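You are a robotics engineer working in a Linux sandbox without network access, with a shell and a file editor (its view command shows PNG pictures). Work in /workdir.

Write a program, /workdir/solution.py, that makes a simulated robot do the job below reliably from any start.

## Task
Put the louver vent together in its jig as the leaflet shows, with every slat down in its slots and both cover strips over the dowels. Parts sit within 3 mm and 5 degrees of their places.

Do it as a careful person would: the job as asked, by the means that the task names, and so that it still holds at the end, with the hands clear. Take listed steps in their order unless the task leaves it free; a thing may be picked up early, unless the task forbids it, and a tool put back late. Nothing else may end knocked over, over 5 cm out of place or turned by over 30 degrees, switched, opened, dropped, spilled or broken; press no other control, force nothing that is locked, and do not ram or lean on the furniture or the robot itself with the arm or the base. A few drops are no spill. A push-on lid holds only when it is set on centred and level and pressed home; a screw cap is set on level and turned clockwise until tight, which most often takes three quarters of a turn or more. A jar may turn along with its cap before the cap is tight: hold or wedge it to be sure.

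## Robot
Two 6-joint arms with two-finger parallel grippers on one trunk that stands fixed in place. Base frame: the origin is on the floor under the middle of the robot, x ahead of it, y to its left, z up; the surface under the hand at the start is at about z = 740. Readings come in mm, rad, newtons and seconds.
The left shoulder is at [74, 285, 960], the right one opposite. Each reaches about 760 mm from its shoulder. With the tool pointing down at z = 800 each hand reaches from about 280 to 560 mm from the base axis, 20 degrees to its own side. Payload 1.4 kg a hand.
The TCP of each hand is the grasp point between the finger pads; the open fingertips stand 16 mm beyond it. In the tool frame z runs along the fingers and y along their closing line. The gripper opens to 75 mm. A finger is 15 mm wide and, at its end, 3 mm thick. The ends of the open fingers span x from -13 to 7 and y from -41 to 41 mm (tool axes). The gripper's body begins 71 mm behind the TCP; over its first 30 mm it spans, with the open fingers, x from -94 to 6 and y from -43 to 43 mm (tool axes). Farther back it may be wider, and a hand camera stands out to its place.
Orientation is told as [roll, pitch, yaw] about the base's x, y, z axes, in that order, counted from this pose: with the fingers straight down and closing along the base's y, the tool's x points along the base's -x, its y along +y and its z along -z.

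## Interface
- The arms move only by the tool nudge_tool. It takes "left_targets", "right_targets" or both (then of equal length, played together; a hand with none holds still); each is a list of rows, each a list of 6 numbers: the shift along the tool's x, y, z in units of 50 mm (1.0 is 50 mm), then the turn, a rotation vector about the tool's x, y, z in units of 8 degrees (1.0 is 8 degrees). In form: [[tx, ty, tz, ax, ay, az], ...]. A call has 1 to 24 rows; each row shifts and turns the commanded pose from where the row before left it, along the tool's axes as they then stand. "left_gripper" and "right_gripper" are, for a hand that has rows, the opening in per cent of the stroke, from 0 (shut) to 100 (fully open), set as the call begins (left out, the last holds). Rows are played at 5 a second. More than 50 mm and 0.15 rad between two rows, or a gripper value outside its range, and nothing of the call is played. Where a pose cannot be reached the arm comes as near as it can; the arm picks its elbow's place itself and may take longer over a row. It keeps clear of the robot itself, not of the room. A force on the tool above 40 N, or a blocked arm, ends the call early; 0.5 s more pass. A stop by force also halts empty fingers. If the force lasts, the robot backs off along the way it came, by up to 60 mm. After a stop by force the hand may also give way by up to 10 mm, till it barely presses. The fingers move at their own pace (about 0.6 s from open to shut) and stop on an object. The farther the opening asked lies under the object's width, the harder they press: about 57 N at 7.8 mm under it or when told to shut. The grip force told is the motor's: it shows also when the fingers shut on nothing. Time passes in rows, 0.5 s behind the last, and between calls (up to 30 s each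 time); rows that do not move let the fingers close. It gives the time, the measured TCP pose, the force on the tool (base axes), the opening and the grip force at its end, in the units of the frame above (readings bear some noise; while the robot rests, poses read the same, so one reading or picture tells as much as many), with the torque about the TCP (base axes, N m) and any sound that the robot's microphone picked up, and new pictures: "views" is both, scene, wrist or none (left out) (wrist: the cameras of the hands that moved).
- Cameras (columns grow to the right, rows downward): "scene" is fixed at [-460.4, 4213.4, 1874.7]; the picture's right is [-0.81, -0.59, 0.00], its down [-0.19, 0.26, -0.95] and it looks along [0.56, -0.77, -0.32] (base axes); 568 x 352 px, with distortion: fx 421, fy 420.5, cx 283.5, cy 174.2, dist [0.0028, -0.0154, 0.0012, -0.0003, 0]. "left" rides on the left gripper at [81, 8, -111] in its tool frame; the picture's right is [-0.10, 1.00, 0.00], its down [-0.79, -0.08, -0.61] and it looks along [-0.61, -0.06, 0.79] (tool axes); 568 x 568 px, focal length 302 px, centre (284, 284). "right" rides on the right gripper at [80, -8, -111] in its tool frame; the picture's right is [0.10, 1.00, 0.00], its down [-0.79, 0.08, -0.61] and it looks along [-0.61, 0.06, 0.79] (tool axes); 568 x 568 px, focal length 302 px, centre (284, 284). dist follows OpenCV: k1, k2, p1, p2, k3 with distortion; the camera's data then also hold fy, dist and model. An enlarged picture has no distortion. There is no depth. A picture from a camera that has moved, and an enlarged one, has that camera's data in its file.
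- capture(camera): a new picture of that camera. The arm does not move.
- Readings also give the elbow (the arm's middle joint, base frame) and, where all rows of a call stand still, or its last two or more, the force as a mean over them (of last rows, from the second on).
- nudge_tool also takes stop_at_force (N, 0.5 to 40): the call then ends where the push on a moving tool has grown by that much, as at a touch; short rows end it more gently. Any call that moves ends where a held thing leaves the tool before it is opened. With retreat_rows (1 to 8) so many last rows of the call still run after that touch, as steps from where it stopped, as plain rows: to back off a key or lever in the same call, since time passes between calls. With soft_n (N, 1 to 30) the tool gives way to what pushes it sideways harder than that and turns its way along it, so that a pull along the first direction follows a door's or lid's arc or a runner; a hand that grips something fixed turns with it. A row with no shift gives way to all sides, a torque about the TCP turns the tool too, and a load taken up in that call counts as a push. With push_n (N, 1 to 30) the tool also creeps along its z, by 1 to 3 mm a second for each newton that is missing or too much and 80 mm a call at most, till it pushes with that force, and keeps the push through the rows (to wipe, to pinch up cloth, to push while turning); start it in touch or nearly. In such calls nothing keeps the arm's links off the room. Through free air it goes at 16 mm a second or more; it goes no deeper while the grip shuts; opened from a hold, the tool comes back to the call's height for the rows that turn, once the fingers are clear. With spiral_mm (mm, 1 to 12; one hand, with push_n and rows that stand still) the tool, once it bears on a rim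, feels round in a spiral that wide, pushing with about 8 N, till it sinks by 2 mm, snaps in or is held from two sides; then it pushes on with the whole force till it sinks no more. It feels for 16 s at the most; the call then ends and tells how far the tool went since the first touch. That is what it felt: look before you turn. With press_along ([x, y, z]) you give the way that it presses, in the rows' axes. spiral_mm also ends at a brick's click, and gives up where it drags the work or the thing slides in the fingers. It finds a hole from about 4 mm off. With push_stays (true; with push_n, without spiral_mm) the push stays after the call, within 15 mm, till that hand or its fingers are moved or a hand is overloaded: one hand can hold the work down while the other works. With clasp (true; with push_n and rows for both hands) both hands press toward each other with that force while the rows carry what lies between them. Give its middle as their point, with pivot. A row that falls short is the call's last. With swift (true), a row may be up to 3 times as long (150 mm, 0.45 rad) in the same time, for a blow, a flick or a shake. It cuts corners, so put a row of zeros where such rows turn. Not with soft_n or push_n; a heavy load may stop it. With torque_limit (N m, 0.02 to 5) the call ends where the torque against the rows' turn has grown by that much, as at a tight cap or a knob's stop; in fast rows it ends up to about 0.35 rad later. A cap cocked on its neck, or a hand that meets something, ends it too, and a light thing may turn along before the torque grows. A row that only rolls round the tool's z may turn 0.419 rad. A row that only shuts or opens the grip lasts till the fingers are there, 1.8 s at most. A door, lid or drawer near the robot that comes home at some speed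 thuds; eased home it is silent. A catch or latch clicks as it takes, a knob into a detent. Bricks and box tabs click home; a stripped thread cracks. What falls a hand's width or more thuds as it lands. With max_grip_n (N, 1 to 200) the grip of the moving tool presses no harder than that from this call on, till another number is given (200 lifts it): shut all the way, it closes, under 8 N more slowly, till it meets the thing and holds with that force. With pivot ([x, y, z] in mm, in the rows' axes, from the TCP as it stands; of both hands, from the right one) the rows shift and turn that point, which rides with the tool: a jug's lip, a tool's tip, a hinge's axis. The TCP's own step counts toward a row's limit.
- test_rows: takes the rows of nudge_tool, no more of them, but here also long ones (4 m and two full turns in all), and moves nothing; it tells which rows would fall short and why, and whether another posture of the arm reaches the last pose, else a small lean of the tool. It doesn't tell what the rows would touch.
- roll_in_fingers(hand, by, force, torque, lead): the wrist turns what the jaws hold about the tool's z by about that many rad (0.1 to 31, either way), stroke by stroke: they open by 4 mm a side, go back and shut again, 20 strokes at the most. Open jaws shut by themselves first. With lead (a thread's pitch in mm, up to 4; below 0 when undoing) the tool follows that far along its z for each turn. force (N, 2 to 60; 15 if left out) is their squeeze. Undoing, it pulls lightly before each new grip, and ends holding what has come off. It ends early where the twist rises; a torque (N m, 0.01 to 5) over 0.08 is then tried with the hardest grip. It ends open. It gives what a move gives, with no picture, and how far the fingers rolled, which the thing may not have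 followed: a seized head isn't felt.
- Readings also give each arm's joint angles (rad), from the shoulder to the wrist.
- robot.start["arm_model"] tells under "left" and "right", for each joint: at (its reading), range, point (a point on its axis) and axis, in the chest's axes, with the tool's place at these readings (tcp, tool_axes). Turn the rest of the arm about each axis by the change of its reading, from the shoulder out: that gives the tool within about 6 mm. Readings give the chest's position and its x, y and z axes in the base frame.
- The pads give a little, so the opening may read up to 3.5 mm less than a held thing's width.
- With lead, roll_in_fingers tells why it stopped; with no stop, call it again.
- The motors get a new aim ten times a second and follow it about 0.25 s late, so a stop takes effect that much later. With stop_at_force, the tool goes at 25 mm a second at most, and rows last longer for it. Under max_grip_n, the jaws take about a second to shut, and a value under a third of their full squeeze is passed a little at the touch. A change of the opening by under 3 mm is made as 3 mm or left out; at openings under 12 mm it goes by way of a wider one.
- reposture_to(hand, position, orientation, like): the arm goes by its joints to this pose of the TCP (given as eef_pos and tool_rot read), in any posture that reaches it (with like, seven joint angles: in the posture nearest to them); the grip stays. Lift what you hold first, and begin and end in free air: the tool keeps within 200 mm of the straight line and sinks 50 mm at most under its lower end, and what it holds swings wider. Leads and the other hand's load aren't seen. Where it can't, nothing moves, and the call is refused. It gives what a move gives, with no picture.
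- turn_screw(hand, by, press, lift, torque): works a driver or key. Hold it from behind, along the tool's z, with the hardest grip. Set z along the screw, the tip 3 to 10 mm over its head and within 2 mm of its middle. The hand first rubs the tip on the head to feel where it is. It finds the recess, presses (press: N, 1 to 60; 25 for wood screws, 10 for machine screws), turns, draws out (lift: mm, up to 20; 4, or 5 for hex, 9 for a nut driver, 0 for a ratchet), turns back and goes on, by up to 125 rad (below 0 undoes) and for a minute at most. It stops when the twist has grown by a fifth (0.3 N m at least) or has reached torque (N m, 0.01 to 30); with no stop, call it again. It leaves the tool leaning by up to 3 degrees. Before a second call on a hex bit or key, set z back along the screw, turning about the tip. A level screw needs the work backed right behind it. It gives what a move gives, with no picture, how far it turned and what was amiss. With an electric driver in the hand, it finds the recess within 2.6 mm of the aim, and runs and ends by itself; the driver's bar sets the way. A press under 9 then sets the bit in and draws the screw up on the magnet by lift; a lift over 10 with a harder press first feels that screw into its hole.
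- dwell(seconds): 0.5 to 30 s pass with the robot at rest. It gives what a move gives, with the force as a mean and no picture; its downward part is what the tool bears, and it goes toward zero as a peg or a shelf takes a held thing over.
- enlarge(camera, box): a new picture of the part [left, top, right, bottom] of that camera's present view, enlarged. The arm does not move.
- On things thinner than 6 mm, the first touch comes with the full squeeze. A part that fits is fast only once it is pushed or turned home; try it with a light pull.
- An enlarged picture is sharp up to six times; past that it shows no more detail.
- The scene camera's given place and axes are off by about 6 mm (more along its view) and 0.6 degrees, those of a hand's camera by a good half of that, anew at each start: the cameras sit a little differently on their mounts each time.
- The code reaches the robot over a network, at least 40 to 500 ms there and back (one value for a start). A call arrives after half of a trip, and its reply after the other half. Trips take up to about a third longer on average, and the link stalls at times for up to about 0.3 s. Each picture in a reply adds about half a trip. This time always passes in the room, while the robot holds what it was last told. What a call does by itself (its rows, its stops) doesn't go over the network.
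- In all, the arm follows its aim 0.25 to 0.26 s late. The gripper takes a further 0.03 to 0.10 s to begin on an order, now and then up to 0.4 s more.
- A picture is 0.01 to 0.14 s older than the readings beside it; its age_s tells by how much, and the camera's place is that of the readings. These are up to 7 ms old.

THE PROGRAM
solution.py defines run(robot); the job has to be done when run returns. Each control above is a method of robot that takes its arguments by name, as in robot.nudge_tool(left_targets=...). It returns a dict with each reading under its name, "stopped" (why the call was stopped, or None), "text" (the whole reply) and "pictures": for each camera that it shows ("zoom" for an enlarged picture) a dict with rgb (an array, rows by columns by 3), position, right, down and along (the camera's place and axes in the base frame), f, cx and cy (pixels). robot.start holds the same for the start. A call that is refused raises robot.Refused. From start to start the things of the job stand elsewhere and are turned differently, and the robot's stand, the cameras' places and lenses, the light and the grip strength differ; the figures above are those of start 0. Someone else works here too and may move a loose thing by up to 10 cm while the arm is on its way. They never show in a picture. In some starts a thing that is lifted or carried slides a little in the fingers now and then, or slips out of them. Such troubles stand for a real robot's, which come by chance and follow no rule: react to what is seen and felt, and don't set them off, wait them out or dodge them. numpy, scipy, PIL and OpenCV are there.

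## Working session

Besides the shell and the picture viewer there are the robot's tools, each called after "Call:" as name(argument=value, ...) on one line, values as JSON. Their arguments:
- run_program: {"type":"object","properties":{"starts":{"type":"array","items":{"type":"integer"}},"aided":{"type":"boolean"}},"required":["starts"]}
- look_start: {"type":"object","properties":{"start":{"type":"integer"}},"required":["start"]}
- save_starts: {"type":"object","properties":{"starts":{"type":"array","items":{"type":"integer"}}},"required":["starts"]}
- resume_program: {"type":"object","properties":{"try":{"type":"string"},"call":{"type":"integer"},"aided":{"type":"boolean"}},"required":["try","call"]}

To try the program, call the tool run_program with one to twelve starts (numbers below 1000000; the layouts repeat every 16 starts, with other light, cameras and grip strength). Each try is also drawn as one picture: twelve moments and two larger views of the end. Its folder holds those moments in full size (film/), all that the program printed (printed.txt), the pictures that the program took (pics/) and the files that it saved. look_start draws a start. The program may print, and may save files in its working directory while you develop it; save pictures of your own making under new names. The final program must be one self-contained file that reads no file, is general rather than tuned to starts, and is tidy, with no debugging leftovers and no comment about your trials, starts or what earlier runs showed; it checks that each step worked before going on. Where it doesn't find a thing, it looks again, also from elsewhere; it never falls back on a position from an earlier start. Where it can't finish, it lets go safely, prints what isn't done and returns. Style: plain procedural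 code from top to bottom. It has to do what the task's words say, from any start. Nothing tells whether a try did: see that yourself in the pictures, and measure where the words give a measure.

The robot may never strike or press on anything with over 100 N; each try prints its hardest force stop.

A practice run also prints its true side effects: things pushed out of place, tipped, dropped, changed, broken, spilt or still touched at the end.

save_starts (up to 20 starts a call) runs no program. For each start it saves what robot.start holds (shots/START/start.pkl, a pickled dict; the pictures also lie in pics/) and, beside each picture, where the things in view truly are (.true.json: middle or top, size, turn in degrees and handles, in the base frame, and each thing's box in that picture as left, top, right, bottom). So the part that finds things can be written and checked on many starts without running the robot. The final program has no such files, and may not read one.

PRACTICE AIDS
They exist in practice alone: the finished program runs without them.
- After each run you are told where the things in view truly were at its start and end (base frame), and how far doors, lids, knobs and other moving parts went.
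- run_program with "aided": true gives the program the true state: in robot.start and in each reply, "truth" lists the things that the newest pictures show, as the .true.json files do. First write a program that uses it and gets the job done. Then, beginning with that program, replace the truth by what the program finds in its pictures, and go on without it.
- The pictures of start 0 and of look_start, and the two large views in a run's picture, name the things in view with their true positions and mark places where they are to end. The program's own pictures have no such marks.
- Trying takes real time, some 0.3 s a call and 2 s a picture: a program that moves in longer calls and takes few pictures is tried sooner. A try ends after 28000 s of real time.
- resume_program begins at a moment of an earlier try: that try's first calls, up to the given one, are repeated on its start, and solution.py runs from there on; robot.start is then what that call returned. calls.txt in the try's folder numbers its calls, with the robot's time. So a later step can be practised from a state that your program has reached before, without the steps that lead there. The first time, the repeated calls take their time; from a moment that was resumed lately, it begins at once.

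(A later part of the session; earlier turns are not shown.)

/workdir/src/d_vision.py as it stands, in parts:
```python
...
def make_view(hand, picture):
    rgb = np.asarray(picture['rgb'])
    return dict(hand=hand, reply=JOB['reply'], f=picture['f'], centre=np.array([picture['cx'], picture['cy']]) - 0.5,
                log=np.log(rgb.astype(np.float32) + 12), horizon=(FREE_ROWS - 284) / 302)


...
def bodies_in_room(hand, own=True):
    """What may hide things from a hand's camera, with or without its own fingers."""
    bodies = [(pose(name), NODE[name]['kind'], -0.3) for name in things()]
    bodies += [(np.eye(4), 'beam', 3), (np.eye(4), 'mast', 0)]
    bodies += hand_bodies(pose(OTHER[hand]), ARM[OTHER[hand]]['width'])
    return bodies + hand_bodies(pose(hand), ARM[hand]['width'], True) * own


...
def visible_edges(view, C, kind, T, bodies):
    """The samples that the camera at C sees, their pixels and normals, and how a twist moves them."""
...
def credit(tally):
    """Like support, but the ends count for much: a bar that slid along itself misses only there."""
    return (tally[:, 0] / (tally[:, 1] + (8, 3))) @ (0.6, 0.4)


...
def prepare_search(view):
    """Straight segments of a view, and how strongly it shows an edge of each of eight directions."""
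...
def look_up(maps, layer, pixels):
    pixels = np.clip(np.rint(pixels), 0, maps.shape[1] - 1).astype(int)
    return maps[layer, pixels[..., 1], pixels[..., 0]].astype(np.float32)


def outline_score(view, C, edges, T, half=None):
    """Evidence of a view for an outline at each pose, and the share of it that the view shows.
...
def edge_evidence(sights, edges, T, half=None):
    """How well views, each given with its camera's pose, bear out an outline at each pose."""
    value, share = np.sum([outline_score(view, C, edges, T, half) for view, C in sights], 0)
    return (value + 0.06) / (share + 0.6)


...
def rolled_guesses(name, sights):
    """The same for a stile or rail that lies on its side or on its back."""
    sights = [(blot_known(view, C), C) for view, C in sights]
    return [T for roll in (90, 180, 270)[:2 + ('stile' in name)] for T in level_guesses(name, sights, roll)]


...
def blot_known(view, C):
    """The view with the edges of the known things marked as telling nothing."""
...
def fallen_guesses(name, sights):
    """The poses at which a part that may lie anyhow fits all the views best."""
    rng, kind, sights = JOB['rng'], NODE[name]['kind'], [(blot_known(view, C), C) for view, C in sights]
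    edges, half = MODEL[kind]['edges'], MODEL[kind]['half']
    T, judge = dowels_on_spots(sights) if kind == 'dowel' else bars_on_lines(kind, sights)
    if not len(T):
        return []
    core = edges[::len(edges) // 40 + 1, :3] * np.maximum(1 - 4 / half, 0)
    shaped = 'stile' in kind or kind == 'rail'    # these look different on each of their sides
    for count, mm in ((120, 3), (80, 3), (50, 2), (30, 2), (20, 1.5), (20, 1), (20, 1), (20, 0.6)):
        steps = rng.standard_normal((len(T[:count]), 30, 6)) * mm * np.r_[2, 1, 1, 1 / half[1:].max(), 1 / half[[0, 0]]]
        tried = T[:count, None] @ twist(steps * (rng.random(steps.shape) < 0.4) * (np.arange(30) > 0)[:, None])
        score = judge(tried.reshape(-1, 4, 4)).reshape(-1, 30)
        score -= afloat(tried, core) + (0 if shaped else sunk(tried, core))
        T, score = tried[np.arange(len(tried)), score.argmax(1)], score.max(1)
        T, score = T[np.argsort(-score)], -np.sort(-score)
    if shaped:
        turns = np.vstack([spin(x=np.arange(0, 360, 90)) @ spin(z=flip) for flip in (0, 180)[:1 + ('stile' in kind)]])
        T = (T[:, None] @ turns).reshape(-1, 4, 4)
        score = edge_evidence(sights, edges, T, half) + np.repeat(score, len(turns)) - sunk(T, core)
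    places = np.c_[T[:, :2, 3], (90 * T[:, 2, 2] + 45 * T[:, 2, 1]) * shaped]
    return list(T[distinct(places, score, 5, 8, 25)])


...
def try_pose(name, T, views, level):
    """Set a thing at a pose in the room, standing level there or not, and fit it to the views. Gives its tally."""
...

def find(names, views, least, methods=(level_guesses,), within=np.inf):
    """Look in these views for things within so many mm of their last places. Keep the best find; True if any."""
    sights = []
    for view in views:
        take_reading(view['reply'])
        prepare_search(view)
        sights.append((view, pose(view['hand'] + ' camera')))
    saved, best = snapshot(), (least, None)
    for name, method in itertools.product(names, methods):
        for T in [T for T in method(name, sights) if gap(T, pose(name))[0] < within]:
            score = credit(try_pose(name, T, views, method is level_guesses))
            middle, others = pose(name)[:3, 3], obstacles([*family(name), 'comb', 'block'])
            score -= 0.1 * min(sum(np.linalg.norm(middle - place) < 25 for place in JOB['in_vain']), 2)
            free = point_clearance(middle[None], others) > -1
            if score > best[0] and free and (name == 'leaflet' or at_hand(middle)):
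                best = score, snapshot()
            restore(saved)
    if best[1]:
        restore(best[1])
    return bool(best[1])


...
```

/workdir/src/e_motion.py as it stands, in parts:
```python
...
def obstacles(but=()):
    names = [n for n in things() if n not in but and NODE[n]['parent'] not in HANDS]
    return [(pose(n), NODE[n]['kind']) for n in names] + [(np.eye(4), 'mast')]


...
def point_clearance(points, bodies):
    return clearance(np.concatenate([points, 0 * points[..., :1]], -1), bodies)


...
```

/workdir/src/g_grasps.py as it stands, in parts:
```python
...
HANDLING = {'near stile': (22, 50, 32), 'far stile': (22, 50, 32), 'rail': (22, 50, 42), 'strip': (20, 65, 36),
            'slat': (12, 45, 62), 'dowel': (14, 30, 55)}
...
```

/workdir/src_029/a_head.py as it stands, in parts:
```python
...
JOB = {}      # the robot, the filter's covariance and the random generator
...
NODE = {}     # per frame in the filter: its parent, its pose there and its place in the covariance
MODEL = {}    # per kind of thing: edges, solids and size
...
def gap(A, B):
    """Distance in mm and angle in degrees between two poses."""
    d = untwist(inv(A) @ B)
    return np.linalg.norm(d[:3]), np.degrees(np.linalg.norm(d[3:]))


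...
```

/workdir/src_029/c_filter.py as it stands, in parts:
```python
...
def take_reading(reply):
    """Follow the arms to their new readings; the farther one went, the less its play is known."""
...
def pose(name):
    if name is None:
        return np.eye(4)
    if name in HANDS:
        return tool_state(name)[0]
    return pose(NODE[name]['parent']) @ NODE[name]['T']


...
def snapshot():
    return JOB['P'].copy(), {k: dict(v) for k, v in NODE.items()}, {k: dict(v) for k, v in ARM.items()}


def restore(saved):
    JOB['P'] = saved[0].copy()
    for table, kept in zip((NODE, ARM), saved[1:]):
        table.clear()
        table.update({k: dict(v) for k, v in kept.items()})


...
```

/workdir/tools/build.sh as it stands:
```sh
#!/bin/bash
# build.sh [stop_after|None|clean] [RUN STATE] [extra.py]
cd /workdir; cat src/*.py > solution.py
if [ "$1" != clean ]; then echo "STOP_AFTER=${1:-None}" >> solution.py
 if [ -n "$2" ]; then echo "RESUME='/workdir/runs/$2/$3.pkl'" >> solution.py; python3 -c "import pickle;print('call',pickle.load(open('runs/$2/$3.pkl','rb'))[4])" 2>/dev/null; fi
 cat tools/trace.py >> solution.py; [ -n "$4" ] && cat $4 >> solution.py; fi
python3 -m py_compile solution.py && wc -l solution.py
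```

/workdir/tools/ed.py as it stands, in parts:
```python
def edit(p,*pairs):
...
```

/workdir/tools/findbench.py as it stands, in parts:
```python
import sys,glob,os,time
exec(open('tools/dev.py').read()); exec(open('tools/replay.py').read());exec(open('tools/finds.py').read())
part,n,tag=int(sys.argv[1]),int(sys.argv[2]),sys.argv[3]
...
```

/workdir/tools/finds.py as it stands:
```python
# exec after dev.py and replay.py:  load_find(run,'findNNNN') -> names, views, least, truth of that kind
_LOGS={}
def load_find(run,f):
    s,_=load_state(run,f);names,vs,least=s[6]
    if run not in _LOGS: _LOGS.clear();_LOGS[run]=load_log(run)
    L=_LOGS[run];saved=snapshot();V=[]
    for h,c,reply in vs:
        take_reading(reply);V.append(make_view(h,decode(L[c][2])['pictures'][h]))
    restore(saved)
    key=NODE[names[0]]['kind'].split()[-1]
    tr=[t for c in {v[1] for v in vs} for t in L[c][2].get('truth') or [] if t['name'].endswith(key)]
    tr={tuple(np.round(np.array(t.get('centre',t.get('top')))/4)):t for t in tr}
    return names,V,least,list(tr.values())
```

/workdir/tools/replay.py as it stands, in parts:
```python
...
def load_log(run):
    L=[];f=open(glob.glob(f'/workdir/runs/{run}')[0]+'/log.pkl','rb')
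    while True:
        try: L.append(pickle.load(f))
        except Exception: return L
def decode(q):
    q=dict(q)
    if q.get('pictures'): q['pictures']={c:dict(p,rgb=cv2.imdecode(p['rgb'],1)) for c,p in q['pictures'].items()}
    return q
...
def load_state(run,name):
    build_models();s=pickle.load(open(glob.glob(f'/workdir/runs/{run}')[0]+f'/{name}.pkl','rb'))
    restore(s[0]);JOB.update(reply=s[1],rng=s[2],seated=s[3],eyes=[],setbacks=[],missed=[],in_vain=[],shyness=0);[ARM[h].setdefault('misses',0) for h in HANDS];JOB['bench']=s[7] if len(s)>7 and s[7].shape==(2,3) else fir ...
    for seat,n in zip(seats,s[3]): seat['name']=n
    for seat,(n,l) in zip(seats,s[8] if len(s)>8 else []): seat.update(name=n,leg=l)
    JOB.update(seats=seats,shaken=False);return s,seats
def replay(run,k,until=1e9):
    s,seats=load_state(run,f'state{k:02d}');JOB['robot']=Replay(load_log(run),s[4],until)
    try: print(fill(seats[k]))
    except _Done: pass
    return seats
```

View /workdir/view/a.jpg

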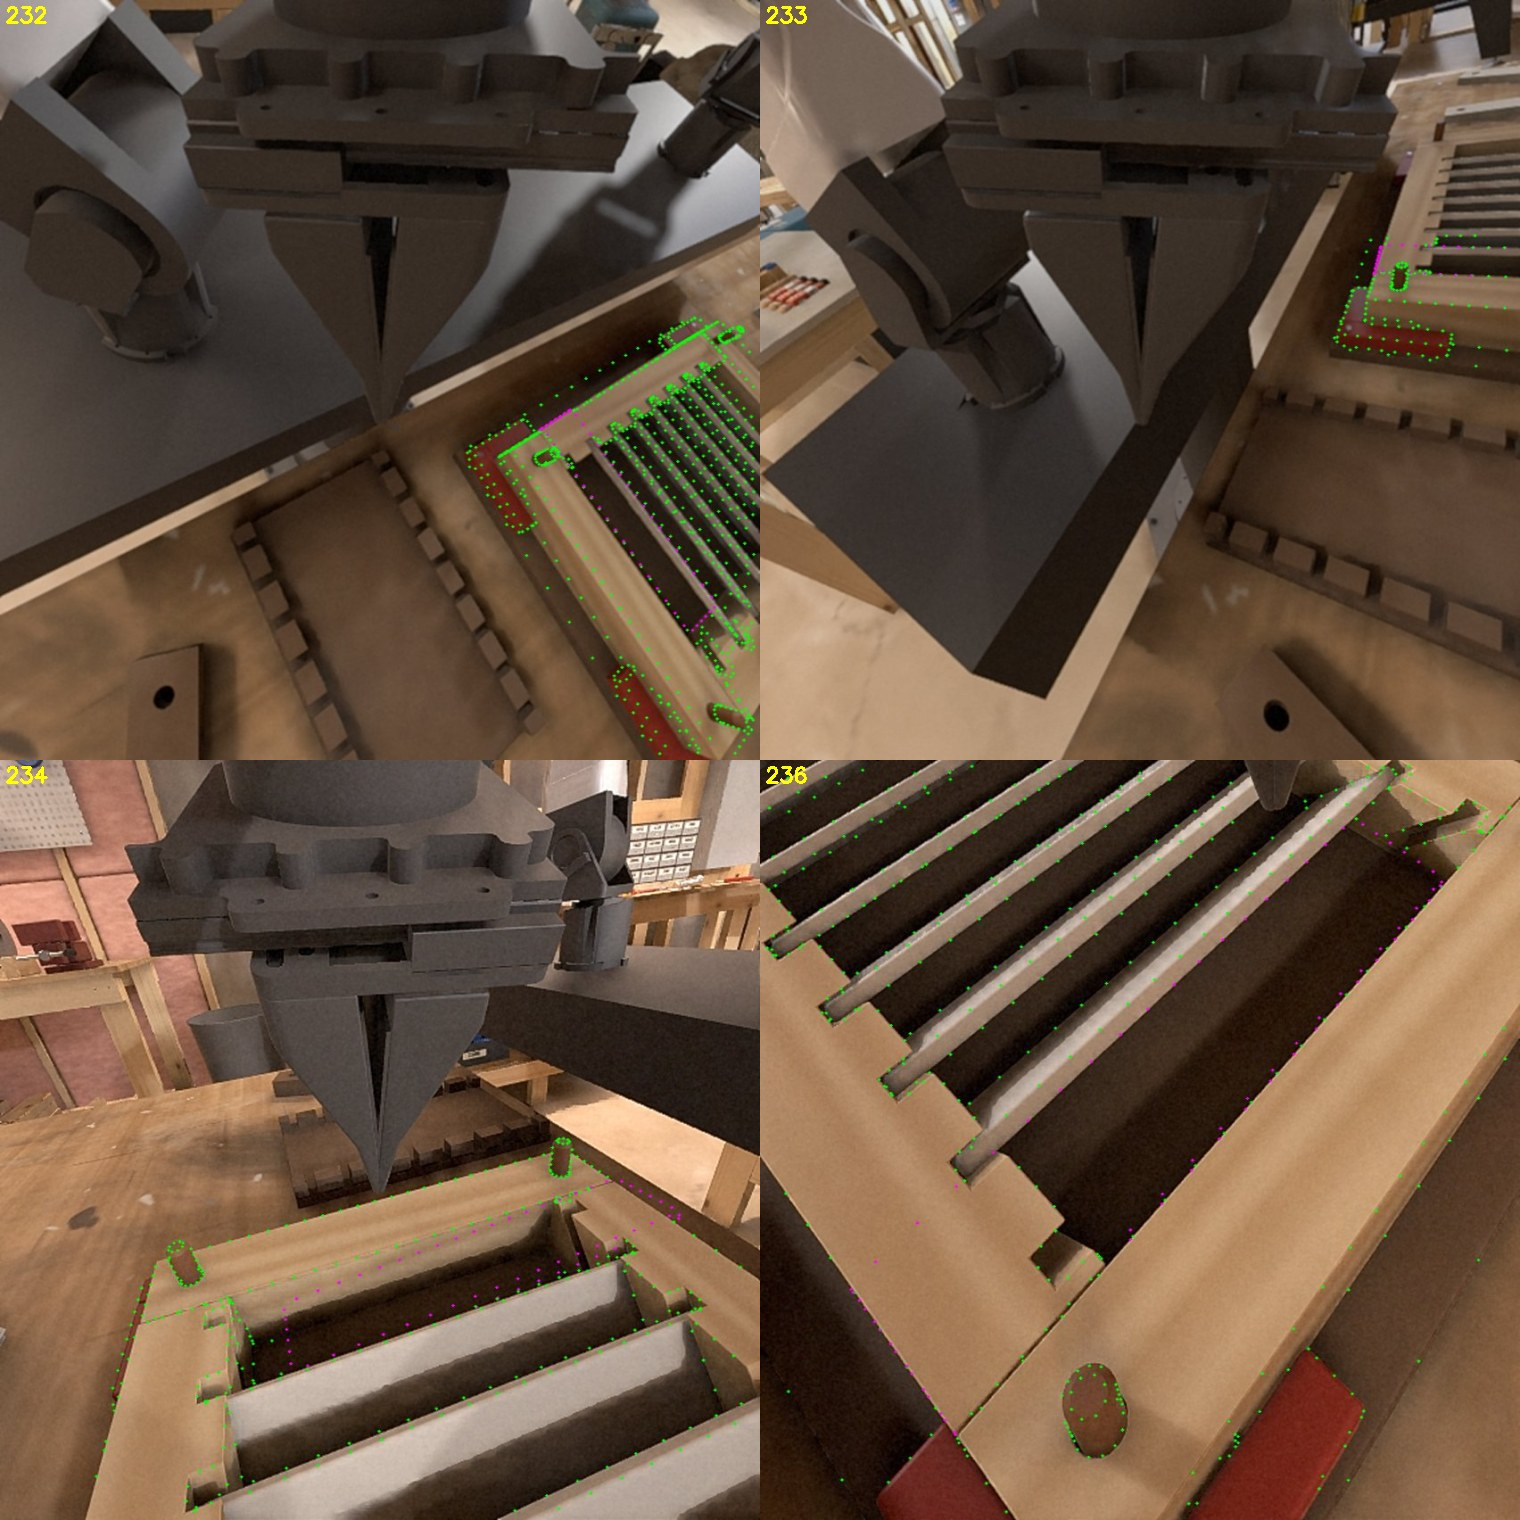

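```bash
cd /workdir && ls runs/*/find*.pkl | wc -l; ls runs/*/find*.pkl | cut -d/ -f2 | cut -d_ -f1 | uniq -c; cat > /tmp/f1.py <<'E'
exec(open('tools/dev.py').read()); exec(open('tools/replay.py').read()); exec(open('tools/finds.py').read())
out=[]
files=sorted(glob.glob('runs/02[1-8]_*/find*.pkl')+glob.glob('runs/03*/find*.pkl'))
runs=sorted({f.split('/')[1] for f in files})[int(sys.argv[1])::2]
for f in files:
    run,fn=f.split('/')[1],f.split('/')[2][:-4]
    if run not in runs: continue
    try:
        s,_=load_state(run,fn);names,vs,least=s[6]
        if len(vs)>4 or NODE[names[0]]['kind'] not in HANDLING: continue
        if run not in _LOGS: _LOGS.clear();_LOGS[run]=load_log(run)
        L=_LOGS[run];trace=open(f'runs/{run}/trace.txt').readline();off=int(trace[1:trace.index(']')]) if 'SEAT' in trace else 0
        saved=snapshot();V=[]
        for h,c,reply in vs:
            take_reading(reply);V.append(make_view(h,decode(L[c-off][2])['pictures'][h]))
        restore(saved)
    except Exception as e: print(f,'ERR',repr(e)[:60]);continue
    name=names[0];kind=NODE[name]['kind'];key=kind.split()[-1]
    tr=[t.get('centre',t.get('top')) for c in {v[1] for v in vs} for t in L[c-off][2].get('truth') or [] if t['name'].endswith(key)]
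    sights=[]
    for v in V: take_reading(v['reply']);prepare_search(v);sights.append((v,pose(v['hand']+' camera')))
    bl=[(blot_known(v,C),C) for v,C in sights];saved=snapshot()
    methods=[level_guesses]*(kind not in('slat','dowel'))+[fallen_guesses]+[rolled_guesses]*('stile' in kind or kind=='rail')
    for m in methods:
        for T in m(name,sights):
            sc=credit(try_pose(name,T,V,m is level_guesses));P=pose(name)
            free=point_clearance(P[None,:3,3],obstacles([name,'comb','block']))>-1
            bor=np.zeros(2)
            for v,(b,C) in zip(V,bl):
                take_reading(v['reply']);C=pose(v['hand']+' camera');e,px,n,J=visible_edges(v,C,kind,P,bodies_in_room(v['hand']))
                if len(e): ok=look_up(v['maps'],0,px)>=0;bor+=[(e[:,6]*(look_up(b['maps'],0,px)<0))[ok].sum(),e[:,6][ok].sum()]
            ev=edge_evidence(bl,MODEL[kind]['edges'],P[None],MODEL[kind]['half'])[0]
            restore(saved)
            d=min([np.linalg.norm(P[:3,3]-t) for t in tr],default=-1)
            if sc>0.4 and free: out.append((run,fn,kind,m.__name__[:5],least,sc,bor[0]/(bor[1]+1e-6),ev,d,P[:3,3],len(tr)))
    pickle.dump(out,open(f'/tmp/f1_{sys.argv[1]}.pkl','wb'))
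E
(timeout 570 python3 /tmp/f1.py 0 > /tmp/f1_0.txt 2>&1 &); timeout 570 python3 /tmp/f1.py 1 > /tmp/f1_1.txt 2>&1; sleep 5; tail -5 /tmp/f1_?.txt
```

```text
410
    109 021
     11 022
    114 023
    124 024
      2 025
      6 026
      4 027
      2 028
     32 030
      6 031tail: option used in invalid context -- 5
```

```bash
cd /workdir && pgrep -f f1.py; cat /tmp/f1_0.txt /tmp/f1_1.txt | head; cat > /tmp/f2.py <<'E'
import pickle,numpy as np
o=sum((pickle.load(open(f'/tmp/f1_{i}.pkl','rb')) for i in (0,1)),[])
print(len(o),len({x[:2] for x in o}),sorted({x[0] for x in o})[-4:])
best={}
for x in o:
    if x[5]>x[4] and x[10] and (x[:2] not in best or x[5]>best[x[:2]][5]): best[x[:2]]=x
T=[x for x in best.values() if x[8]<28];F=[x for x in best.values() if x[8]>=28]
print('true',len(T),'borrowed pct',np.percentile([x[6] for x in T],[50,75,90,97,100]).round(2),'ev',np.percentile([x[7] for x in T],[0,3,10,50]).round(2))
for x in sorted(T,key=lambda x:-x[6])[:8]+sorted(T,key=lambda x:x[7])[:8]: print('T',*x[:5],np.round(x[5:9],2),x[9].round())
for x in F: print('F',*x[:5],np.round(x[5:9],2),x[9].round())
E
python3 /tmp/f2.py
```

```text
1645 331 ['030_start1013', '030_start1014', '030_start1032', '031_start1032']
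true 189 borrowed pct [0.09 0.25 0.36 0.47 0.57] ev [0.13 0.32 0.37 0.51]
T 024_start410 find0179 rail falle 0.62 [ 0.71  0.57  0.33 11.34] [503. 278. 773.]
T 021_start100 find0311 rail falle 0.62 [0.75 0.51 0.45 8.37] [513. -24. 784.]
T 023_start306 find0532 dowel falle 0.5 [0.62 0.49 0.52 7.45] [ 360. -142.  790.]
T 021_start108 find0923 slat falle 0.62 [0.68 0.48 0.5  9.56] [351. -26. 792.]
T 021_start111 find1261 slat falle 0.62 [0.73 0.48 0.45 9.44] [347. -26. 792.]
T 023_start319 find0861 dowel falle 0.5 [0.54 0.47 0.44 7.68] [456. 262. 813.]
T 023_start307 find0267 rail falle 0.62 [ 0.72  0.47  0.4  10.06] [505. -89. 788.]
T 024_start402 find0278 rail falle 0.62 [ 0.81  0.43  0.46 10.22] [461. -88. 788.]
T 021_start99 find0528 dowel falle 0.5 [0.53 0.14 0.13 9.89] [ 417. -364.  778.]
T 021_start97 find0423 dowel falle 0.55 [ 0.58  0.07  0.25 19.13] [539. 217. 751.]
T 023_start318 find0059 far stile falle 0.62 [0.66 0.26 0.26 5.63] [471. 352. 761.]
T 021_start106 find0405 dowel falle 0.62 [ 0.68  0.08  0.29 10.83] [717. 180. 745.]
T 024_start405 find0114 far stile falle 0.62 [ 0.75  0.21  0.31 13.3 ] [497.   6. 778.]
T 024_start415 find0162 rail rolle 0.62 [ 0.67  0.1   0.32 11.17] [563.  49. 758.]
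T 023_start307 find0080 far stile falle 0.55 [ 0.58  0.25  0.32 12.79] [630. 155. 782.]
T 024_start410 find0179 rail falle 0.62 [ 0.71  0.57  0.33 11.34] [503. 278. 773.]
F 021_start100 find0391 dowel falle 0.5 [ 0.52  0.99  0.11 57.66] [ 460. -327.  777.]
F 021_start109 find0435 dowel falle 0.55 [5.7000e-01 6.0000e-02 5.5000e-01 2.5819e+02] [557.  18. 764.]
F 023_start311 find0480 dowel falle 0.62 [6.900e-01 4.000e-02 2.100e-01 8.937e+01] [ 433. -302.  746.]
F 023_start311 find0505 dowel falle 0.55 [ 0.71  0.08  0.4  62.75] [ 419. -328.  747.]
F 023_start318 find0160 near stile falle 0.55 [ 0.63  0.11  0.49 36.83] [342. 125. 784.]
F 023_start318 find0181 near stile falle 0.62 [ 0.74  0.11  0.28 35.9 ] [341. 125. 783.]
F 030_start1012 find0993 slat falle 0.55 [ 0.59  0.    0.36 62.68] [ 586. -203.  759.]
F 021_start111 find1265 slat falle 0.55 [  0.59   0.     0.6  578.65] [ 855. -320.  749.]
F 021_start111 find1269 slat falle 0.5 [  0.59   0.     0.66 582.29] [ 865. -310.  748.]
F 023_start309 find0413 dowel falle 0.62 [  0.73   0.4    0.36 266.01] [558. -46. 793.]
F 023_start319 find0102 near stile falle 0.62 [ 0.73  0.    0.47 34.25] [398. 361. 762.]
```

```bash
cd /workdir && cat > /tmp/f3.py <<'E'
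import pickle,numpy as np
np.set_printoptions(suppress=True)
o=sum((pickle.load(open(f'/tmp/f1_{i}.pkl','rb')) for i in (0,1)),[])
for x in o:
    if x[0].startswith('031'): print(*x[:5],np.round(x[5:9],2),x[9].round(),x[10])
print()
bad=[x for x in o if x[5]>0.5 and x[10] and x[8]>45 and x[2]!='dowel']
print(len(bad),np.histogram([x[6] for x in bad],np.arange(0,1.01,.1))[0],np.histogram([x[7] for x in bad],np.arange(0,.71,.05))[0])
good=[x for x in o if x[5]>0.5 and x[10] and x[8]<16 and x[2]!='dowel']
print(len(good),np.histogram([x[6] for x in good],np.arange(0,1.01,.1))[0],np.histogram([x[7] for x in good],np.arange(0,.71,.05))[0])
E
python3 /tmp/f3.py
```

```text
031_start1032 find0985 slat falle 0.62 [ 0.6   0.32  0.43 -1.  ] [361.  35. 784.] 0
031_start1032 find0985 slat falle 0.62 [ 0.59  0.41  0.4  -1.  ] [362. -16. 807.] 0
031_start1032 find0985 slat falle 0.62 [ 0.66  0.85  0.32 -1.  ] [325. -33. 786.] 0
031_start1032 find0985 slat falle 0.62 [ 0.51  0.42  0.42 -1.  ] [352.  -8. 799.] 0
031_start1032 find0985 slat falle 0.62 [ 0.62  0.52  0.34 -1.  ] [361.  43. 777.] 0
031_start1032 find1019 slat falle 0.55 [ 0.43  0.11  0.55 -1.  ] [360.  18. 769.] 0
031_start1032 find1019 slat falle 0.55 [ 0.44  0.1   0.55 -1.  ] [359.  78. 770.] 0
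031_start1032 find1019 slat falle 0.55 [ 0.62  0.    0.52 -1.  ] [413. 335. 749.] 0
031_start1032 find1019 slat falle 0.55 [ 0.46  0.12  0.53 -1.  ] [359. 109. 770.] 0

72 [50  8  4  2  2  2  1  2  1  0] [ 0  0  6  0  7  3  5 14  8 13  2  7  6  1]
375 [227  50  41  34  16   4   0   2   0   1] [ 0  0  0  0  7 18 38 53 70 64 46 55 20  4]
```

```bash
cd /workdir && python3 - <<'E'
exec(open('/workdir/tools/ed.py').read())
edit('src/d_vision.py',
('''    sights = [(blot_known(view, C), C) for view, C in sights]
    return [T for roll''','''    return [T for roll'''),
('''    rng, kind, sights = JOB['rng'], NODE[name]['kind'], [(blot_known(view, C), C) for view, C in sights]
''','''    rng, kind = JOB['rng'], NODE[name]['kind']
'''),
('''def find(names, views, least''','''def borrowed(name, sights, blotted):
    """The share of a thing's outline that lies on the edges of other things, and so proves nothing."""
    model, T = MODEL[NODE[name]['kind']], pose(name)[None]
    shown, own = (sum(outline_score(view, C, model['edges'], T, model['half'])[1][0] for view, C in pictures)
                  for pictures in (sights, blotted))
    return (shown - own) / (shown + 1e-6)


def find(names, views, least'''),
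('''        for T in [T for T in method(name, sights) if gap(T, pose(name))[0] < within]:
            score = credit(try_pose(name, T, views, method is level_guesses))
''','''        level = method is level_guesses
        blotted = sights if level else [(blot_known(view, C), C) for view, C in sights]
        for T in [T for T in method(name, blotted) if gap(T, pose(name))[0] < within]:
            score = credit(try_pose(name, T, views, level)) - max(borrowed(name, sights, blotted) - 0.45, 0) / 2
'''))
s=open('/tmp/f1.py').read()
s=s.replace("for T in m(name,sights):","for T in m(name,sights if m is level_guesses else bl):").replace("ev=edge_evidence(bl,MODEL[kind]['edges'],P[None],MODEL[kind]['half'])[0]","ev=borrowed(name,sights,bl)")
open('/tmp/f1.py','w').write(s)
E
sed -n '/^def borrowed/,/^def list_things/p' src/d_vision.py; awk 'length>120' src/*.py
(timeout 570 python3 /tmp/f1.py 0 > /tmp/f1_0.txt 2>&1 &); timeout 570 python3 /tmp/f1.py 1 > /tmp/f1_1.txt 2>&1; cat /tmp/f1_0.txt /tmp/f1_1.txt | head -5
```

```text
def borrowed(name, sights, blotted):
    """The share of a thing's outline that lies on the edges of other things, and so proves nothing."""
    model, T = MODEL[NODE[name]['kind']], pose(name)[None]
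    shown, own = (sum(outline_score(view, C, model['edges'], T, model['half'])[1][0] for view, C in pictures)
                  for pictures in (sights, blotted))
    return (shown - own) / (shown + 1e-6)


def find(names, views, least, methods=(level_guesses,), within=np.inf):
    """Look in these views for things within so many mm of their last places. Keep the best find; True if any."""
    sights = []
    for view in views:
        take_reading(view['reply'])
        prepare_search(view)
        sights.append((view, pose(view['hand'] + ' camera')))
    saved, best = snapshot(), (least, None)
    for name, method in itertools.product(names, methods):
        level = method is level_guesses
        blotted = sights if level else [(blot_known(view, C), C) for view, C in sights]
        for T in [T for T in method(name, blotted) if gap(T, pose(name))[0] < within]:
            score = credit(try_pose(name, T, views, level)) - max(borrowed(name, sights, blotted) - 0.45, 0) / 2
            middle, others = pose(name)[:3, 3], obstacles([*family(name), 'comb', 'block'])
            score -= 0.1 * min(sum(np.linalg.norm(middle - place) < 25 for place in JOB['in_vain']), 2)
            free = point_clearance(middle[None], others) > -1
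            if score > best[0] and free and (name == 'leaflet' or at_hand(middle)):
                best = score, snapshot()
            restore(saved)
    if best[1]:
        restore(best[1])
    return bool(best[1])


def list_things():
```

```bash
cd /workdir && sleep 20; pgrep -f f1.py; cat > /tmp/f2.py <<'E'
import pickle,numpy as np
np.set_printoptions(suppress=True)
o=sum((pickle.load(open(f'/tmp/f1_{i}.pkl','rb')) for i in (0,1)),[])
print(len(o),len({x[:2] for x in o}))
def pick(pen):
    best={}
    for x in o:
        s=x[5]-pen*(x[3]!='level')*max(x[7]-.45,0)/2
        if s>x[4] and (x[:2] not in best or s>best[x[:2]][0]): best[x[:2]]=s,x
    return best
a,b=pick(0),pick(1)
T=[x for s,x in a.values() if 0<=x[8]<28];print(len(a),len(b),np.percentile([x[7] for x in T],[50,75,90,97,100]).round(2))
for k in a:
    if k not in b or a[k][1] is not b[k][1]:
        x=a[k][1];print('was',*x[:5],np.round(x[5:9],2),x[9].round(),'now',(np.round(b[k][1][5:9],2),b[k][1][9].round()) if k in b else None)
for x in o:
    if x[0].startswith('031'): print(*x[:5],np.round(x[5:9],2),x[9].round(),x[10])
E
python3 /tmp/f2.py
```

```text
1645 331
270 268 [0.09 0.25 0.37 0.44 0.56]
was 021_start100 find0391 dowel falle 0.5 [ 0.52  0.99  0.84 57.66] [ 460. -327.  777.] now None
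was 031_start1032 find0985 slat falle 0.62 [ 0.66  0.85  0.66 -1.  ] [325. -33. 786.] now None
031_start1032 find0985 slat falle 0.62 [ 0.6   0.32  0.35 -1.  ] [361.  35. 784.] 0
031_start1032 find0985 slat falle 0.62 [ 0.59  0.41  0.42 -1.  ] [362. -16. 807.] 0
031_start1032 find0985 slat falle 0.62 [ 0.66  0.85  0.66 -1.  ] [325. -33. 786.] 0
031_start1032 find0985 slat falle 0.62 [ 0.51  0.42  0.39 -1.  ] [352.  -8. 799.] 0
031_start1032 find0985 slat falle 0.62 [ 0.62  0.52  0.51 -1.  ] [361.  43. 777.] 0
031_start1032 find1019 slat falle 0.55 [ 0.43  0.11  0.28 -1.  ] [360.  18. 769.] 0
031_start1032 find1019 slat falle 0.55 [ 0.44  0.1   0.27 -1.  ] [359.  78. 770.] 0
031_start1032 find1019 slat falle 0.55 [ 0.62  0.    0.   -1.  ] [413. 335. 749.] 0
031_start1032 find1019 slat falle 0.55 [ 0.46  0.12  0.26 -1.  ] [359. 109. 770.] 0
```

```bash
cd /workdir && tools/build.sh None && df -h /workdir | tail -1
```

```text
2555 solution.py
/dev/vda        252G   20G   62G  25% /
```

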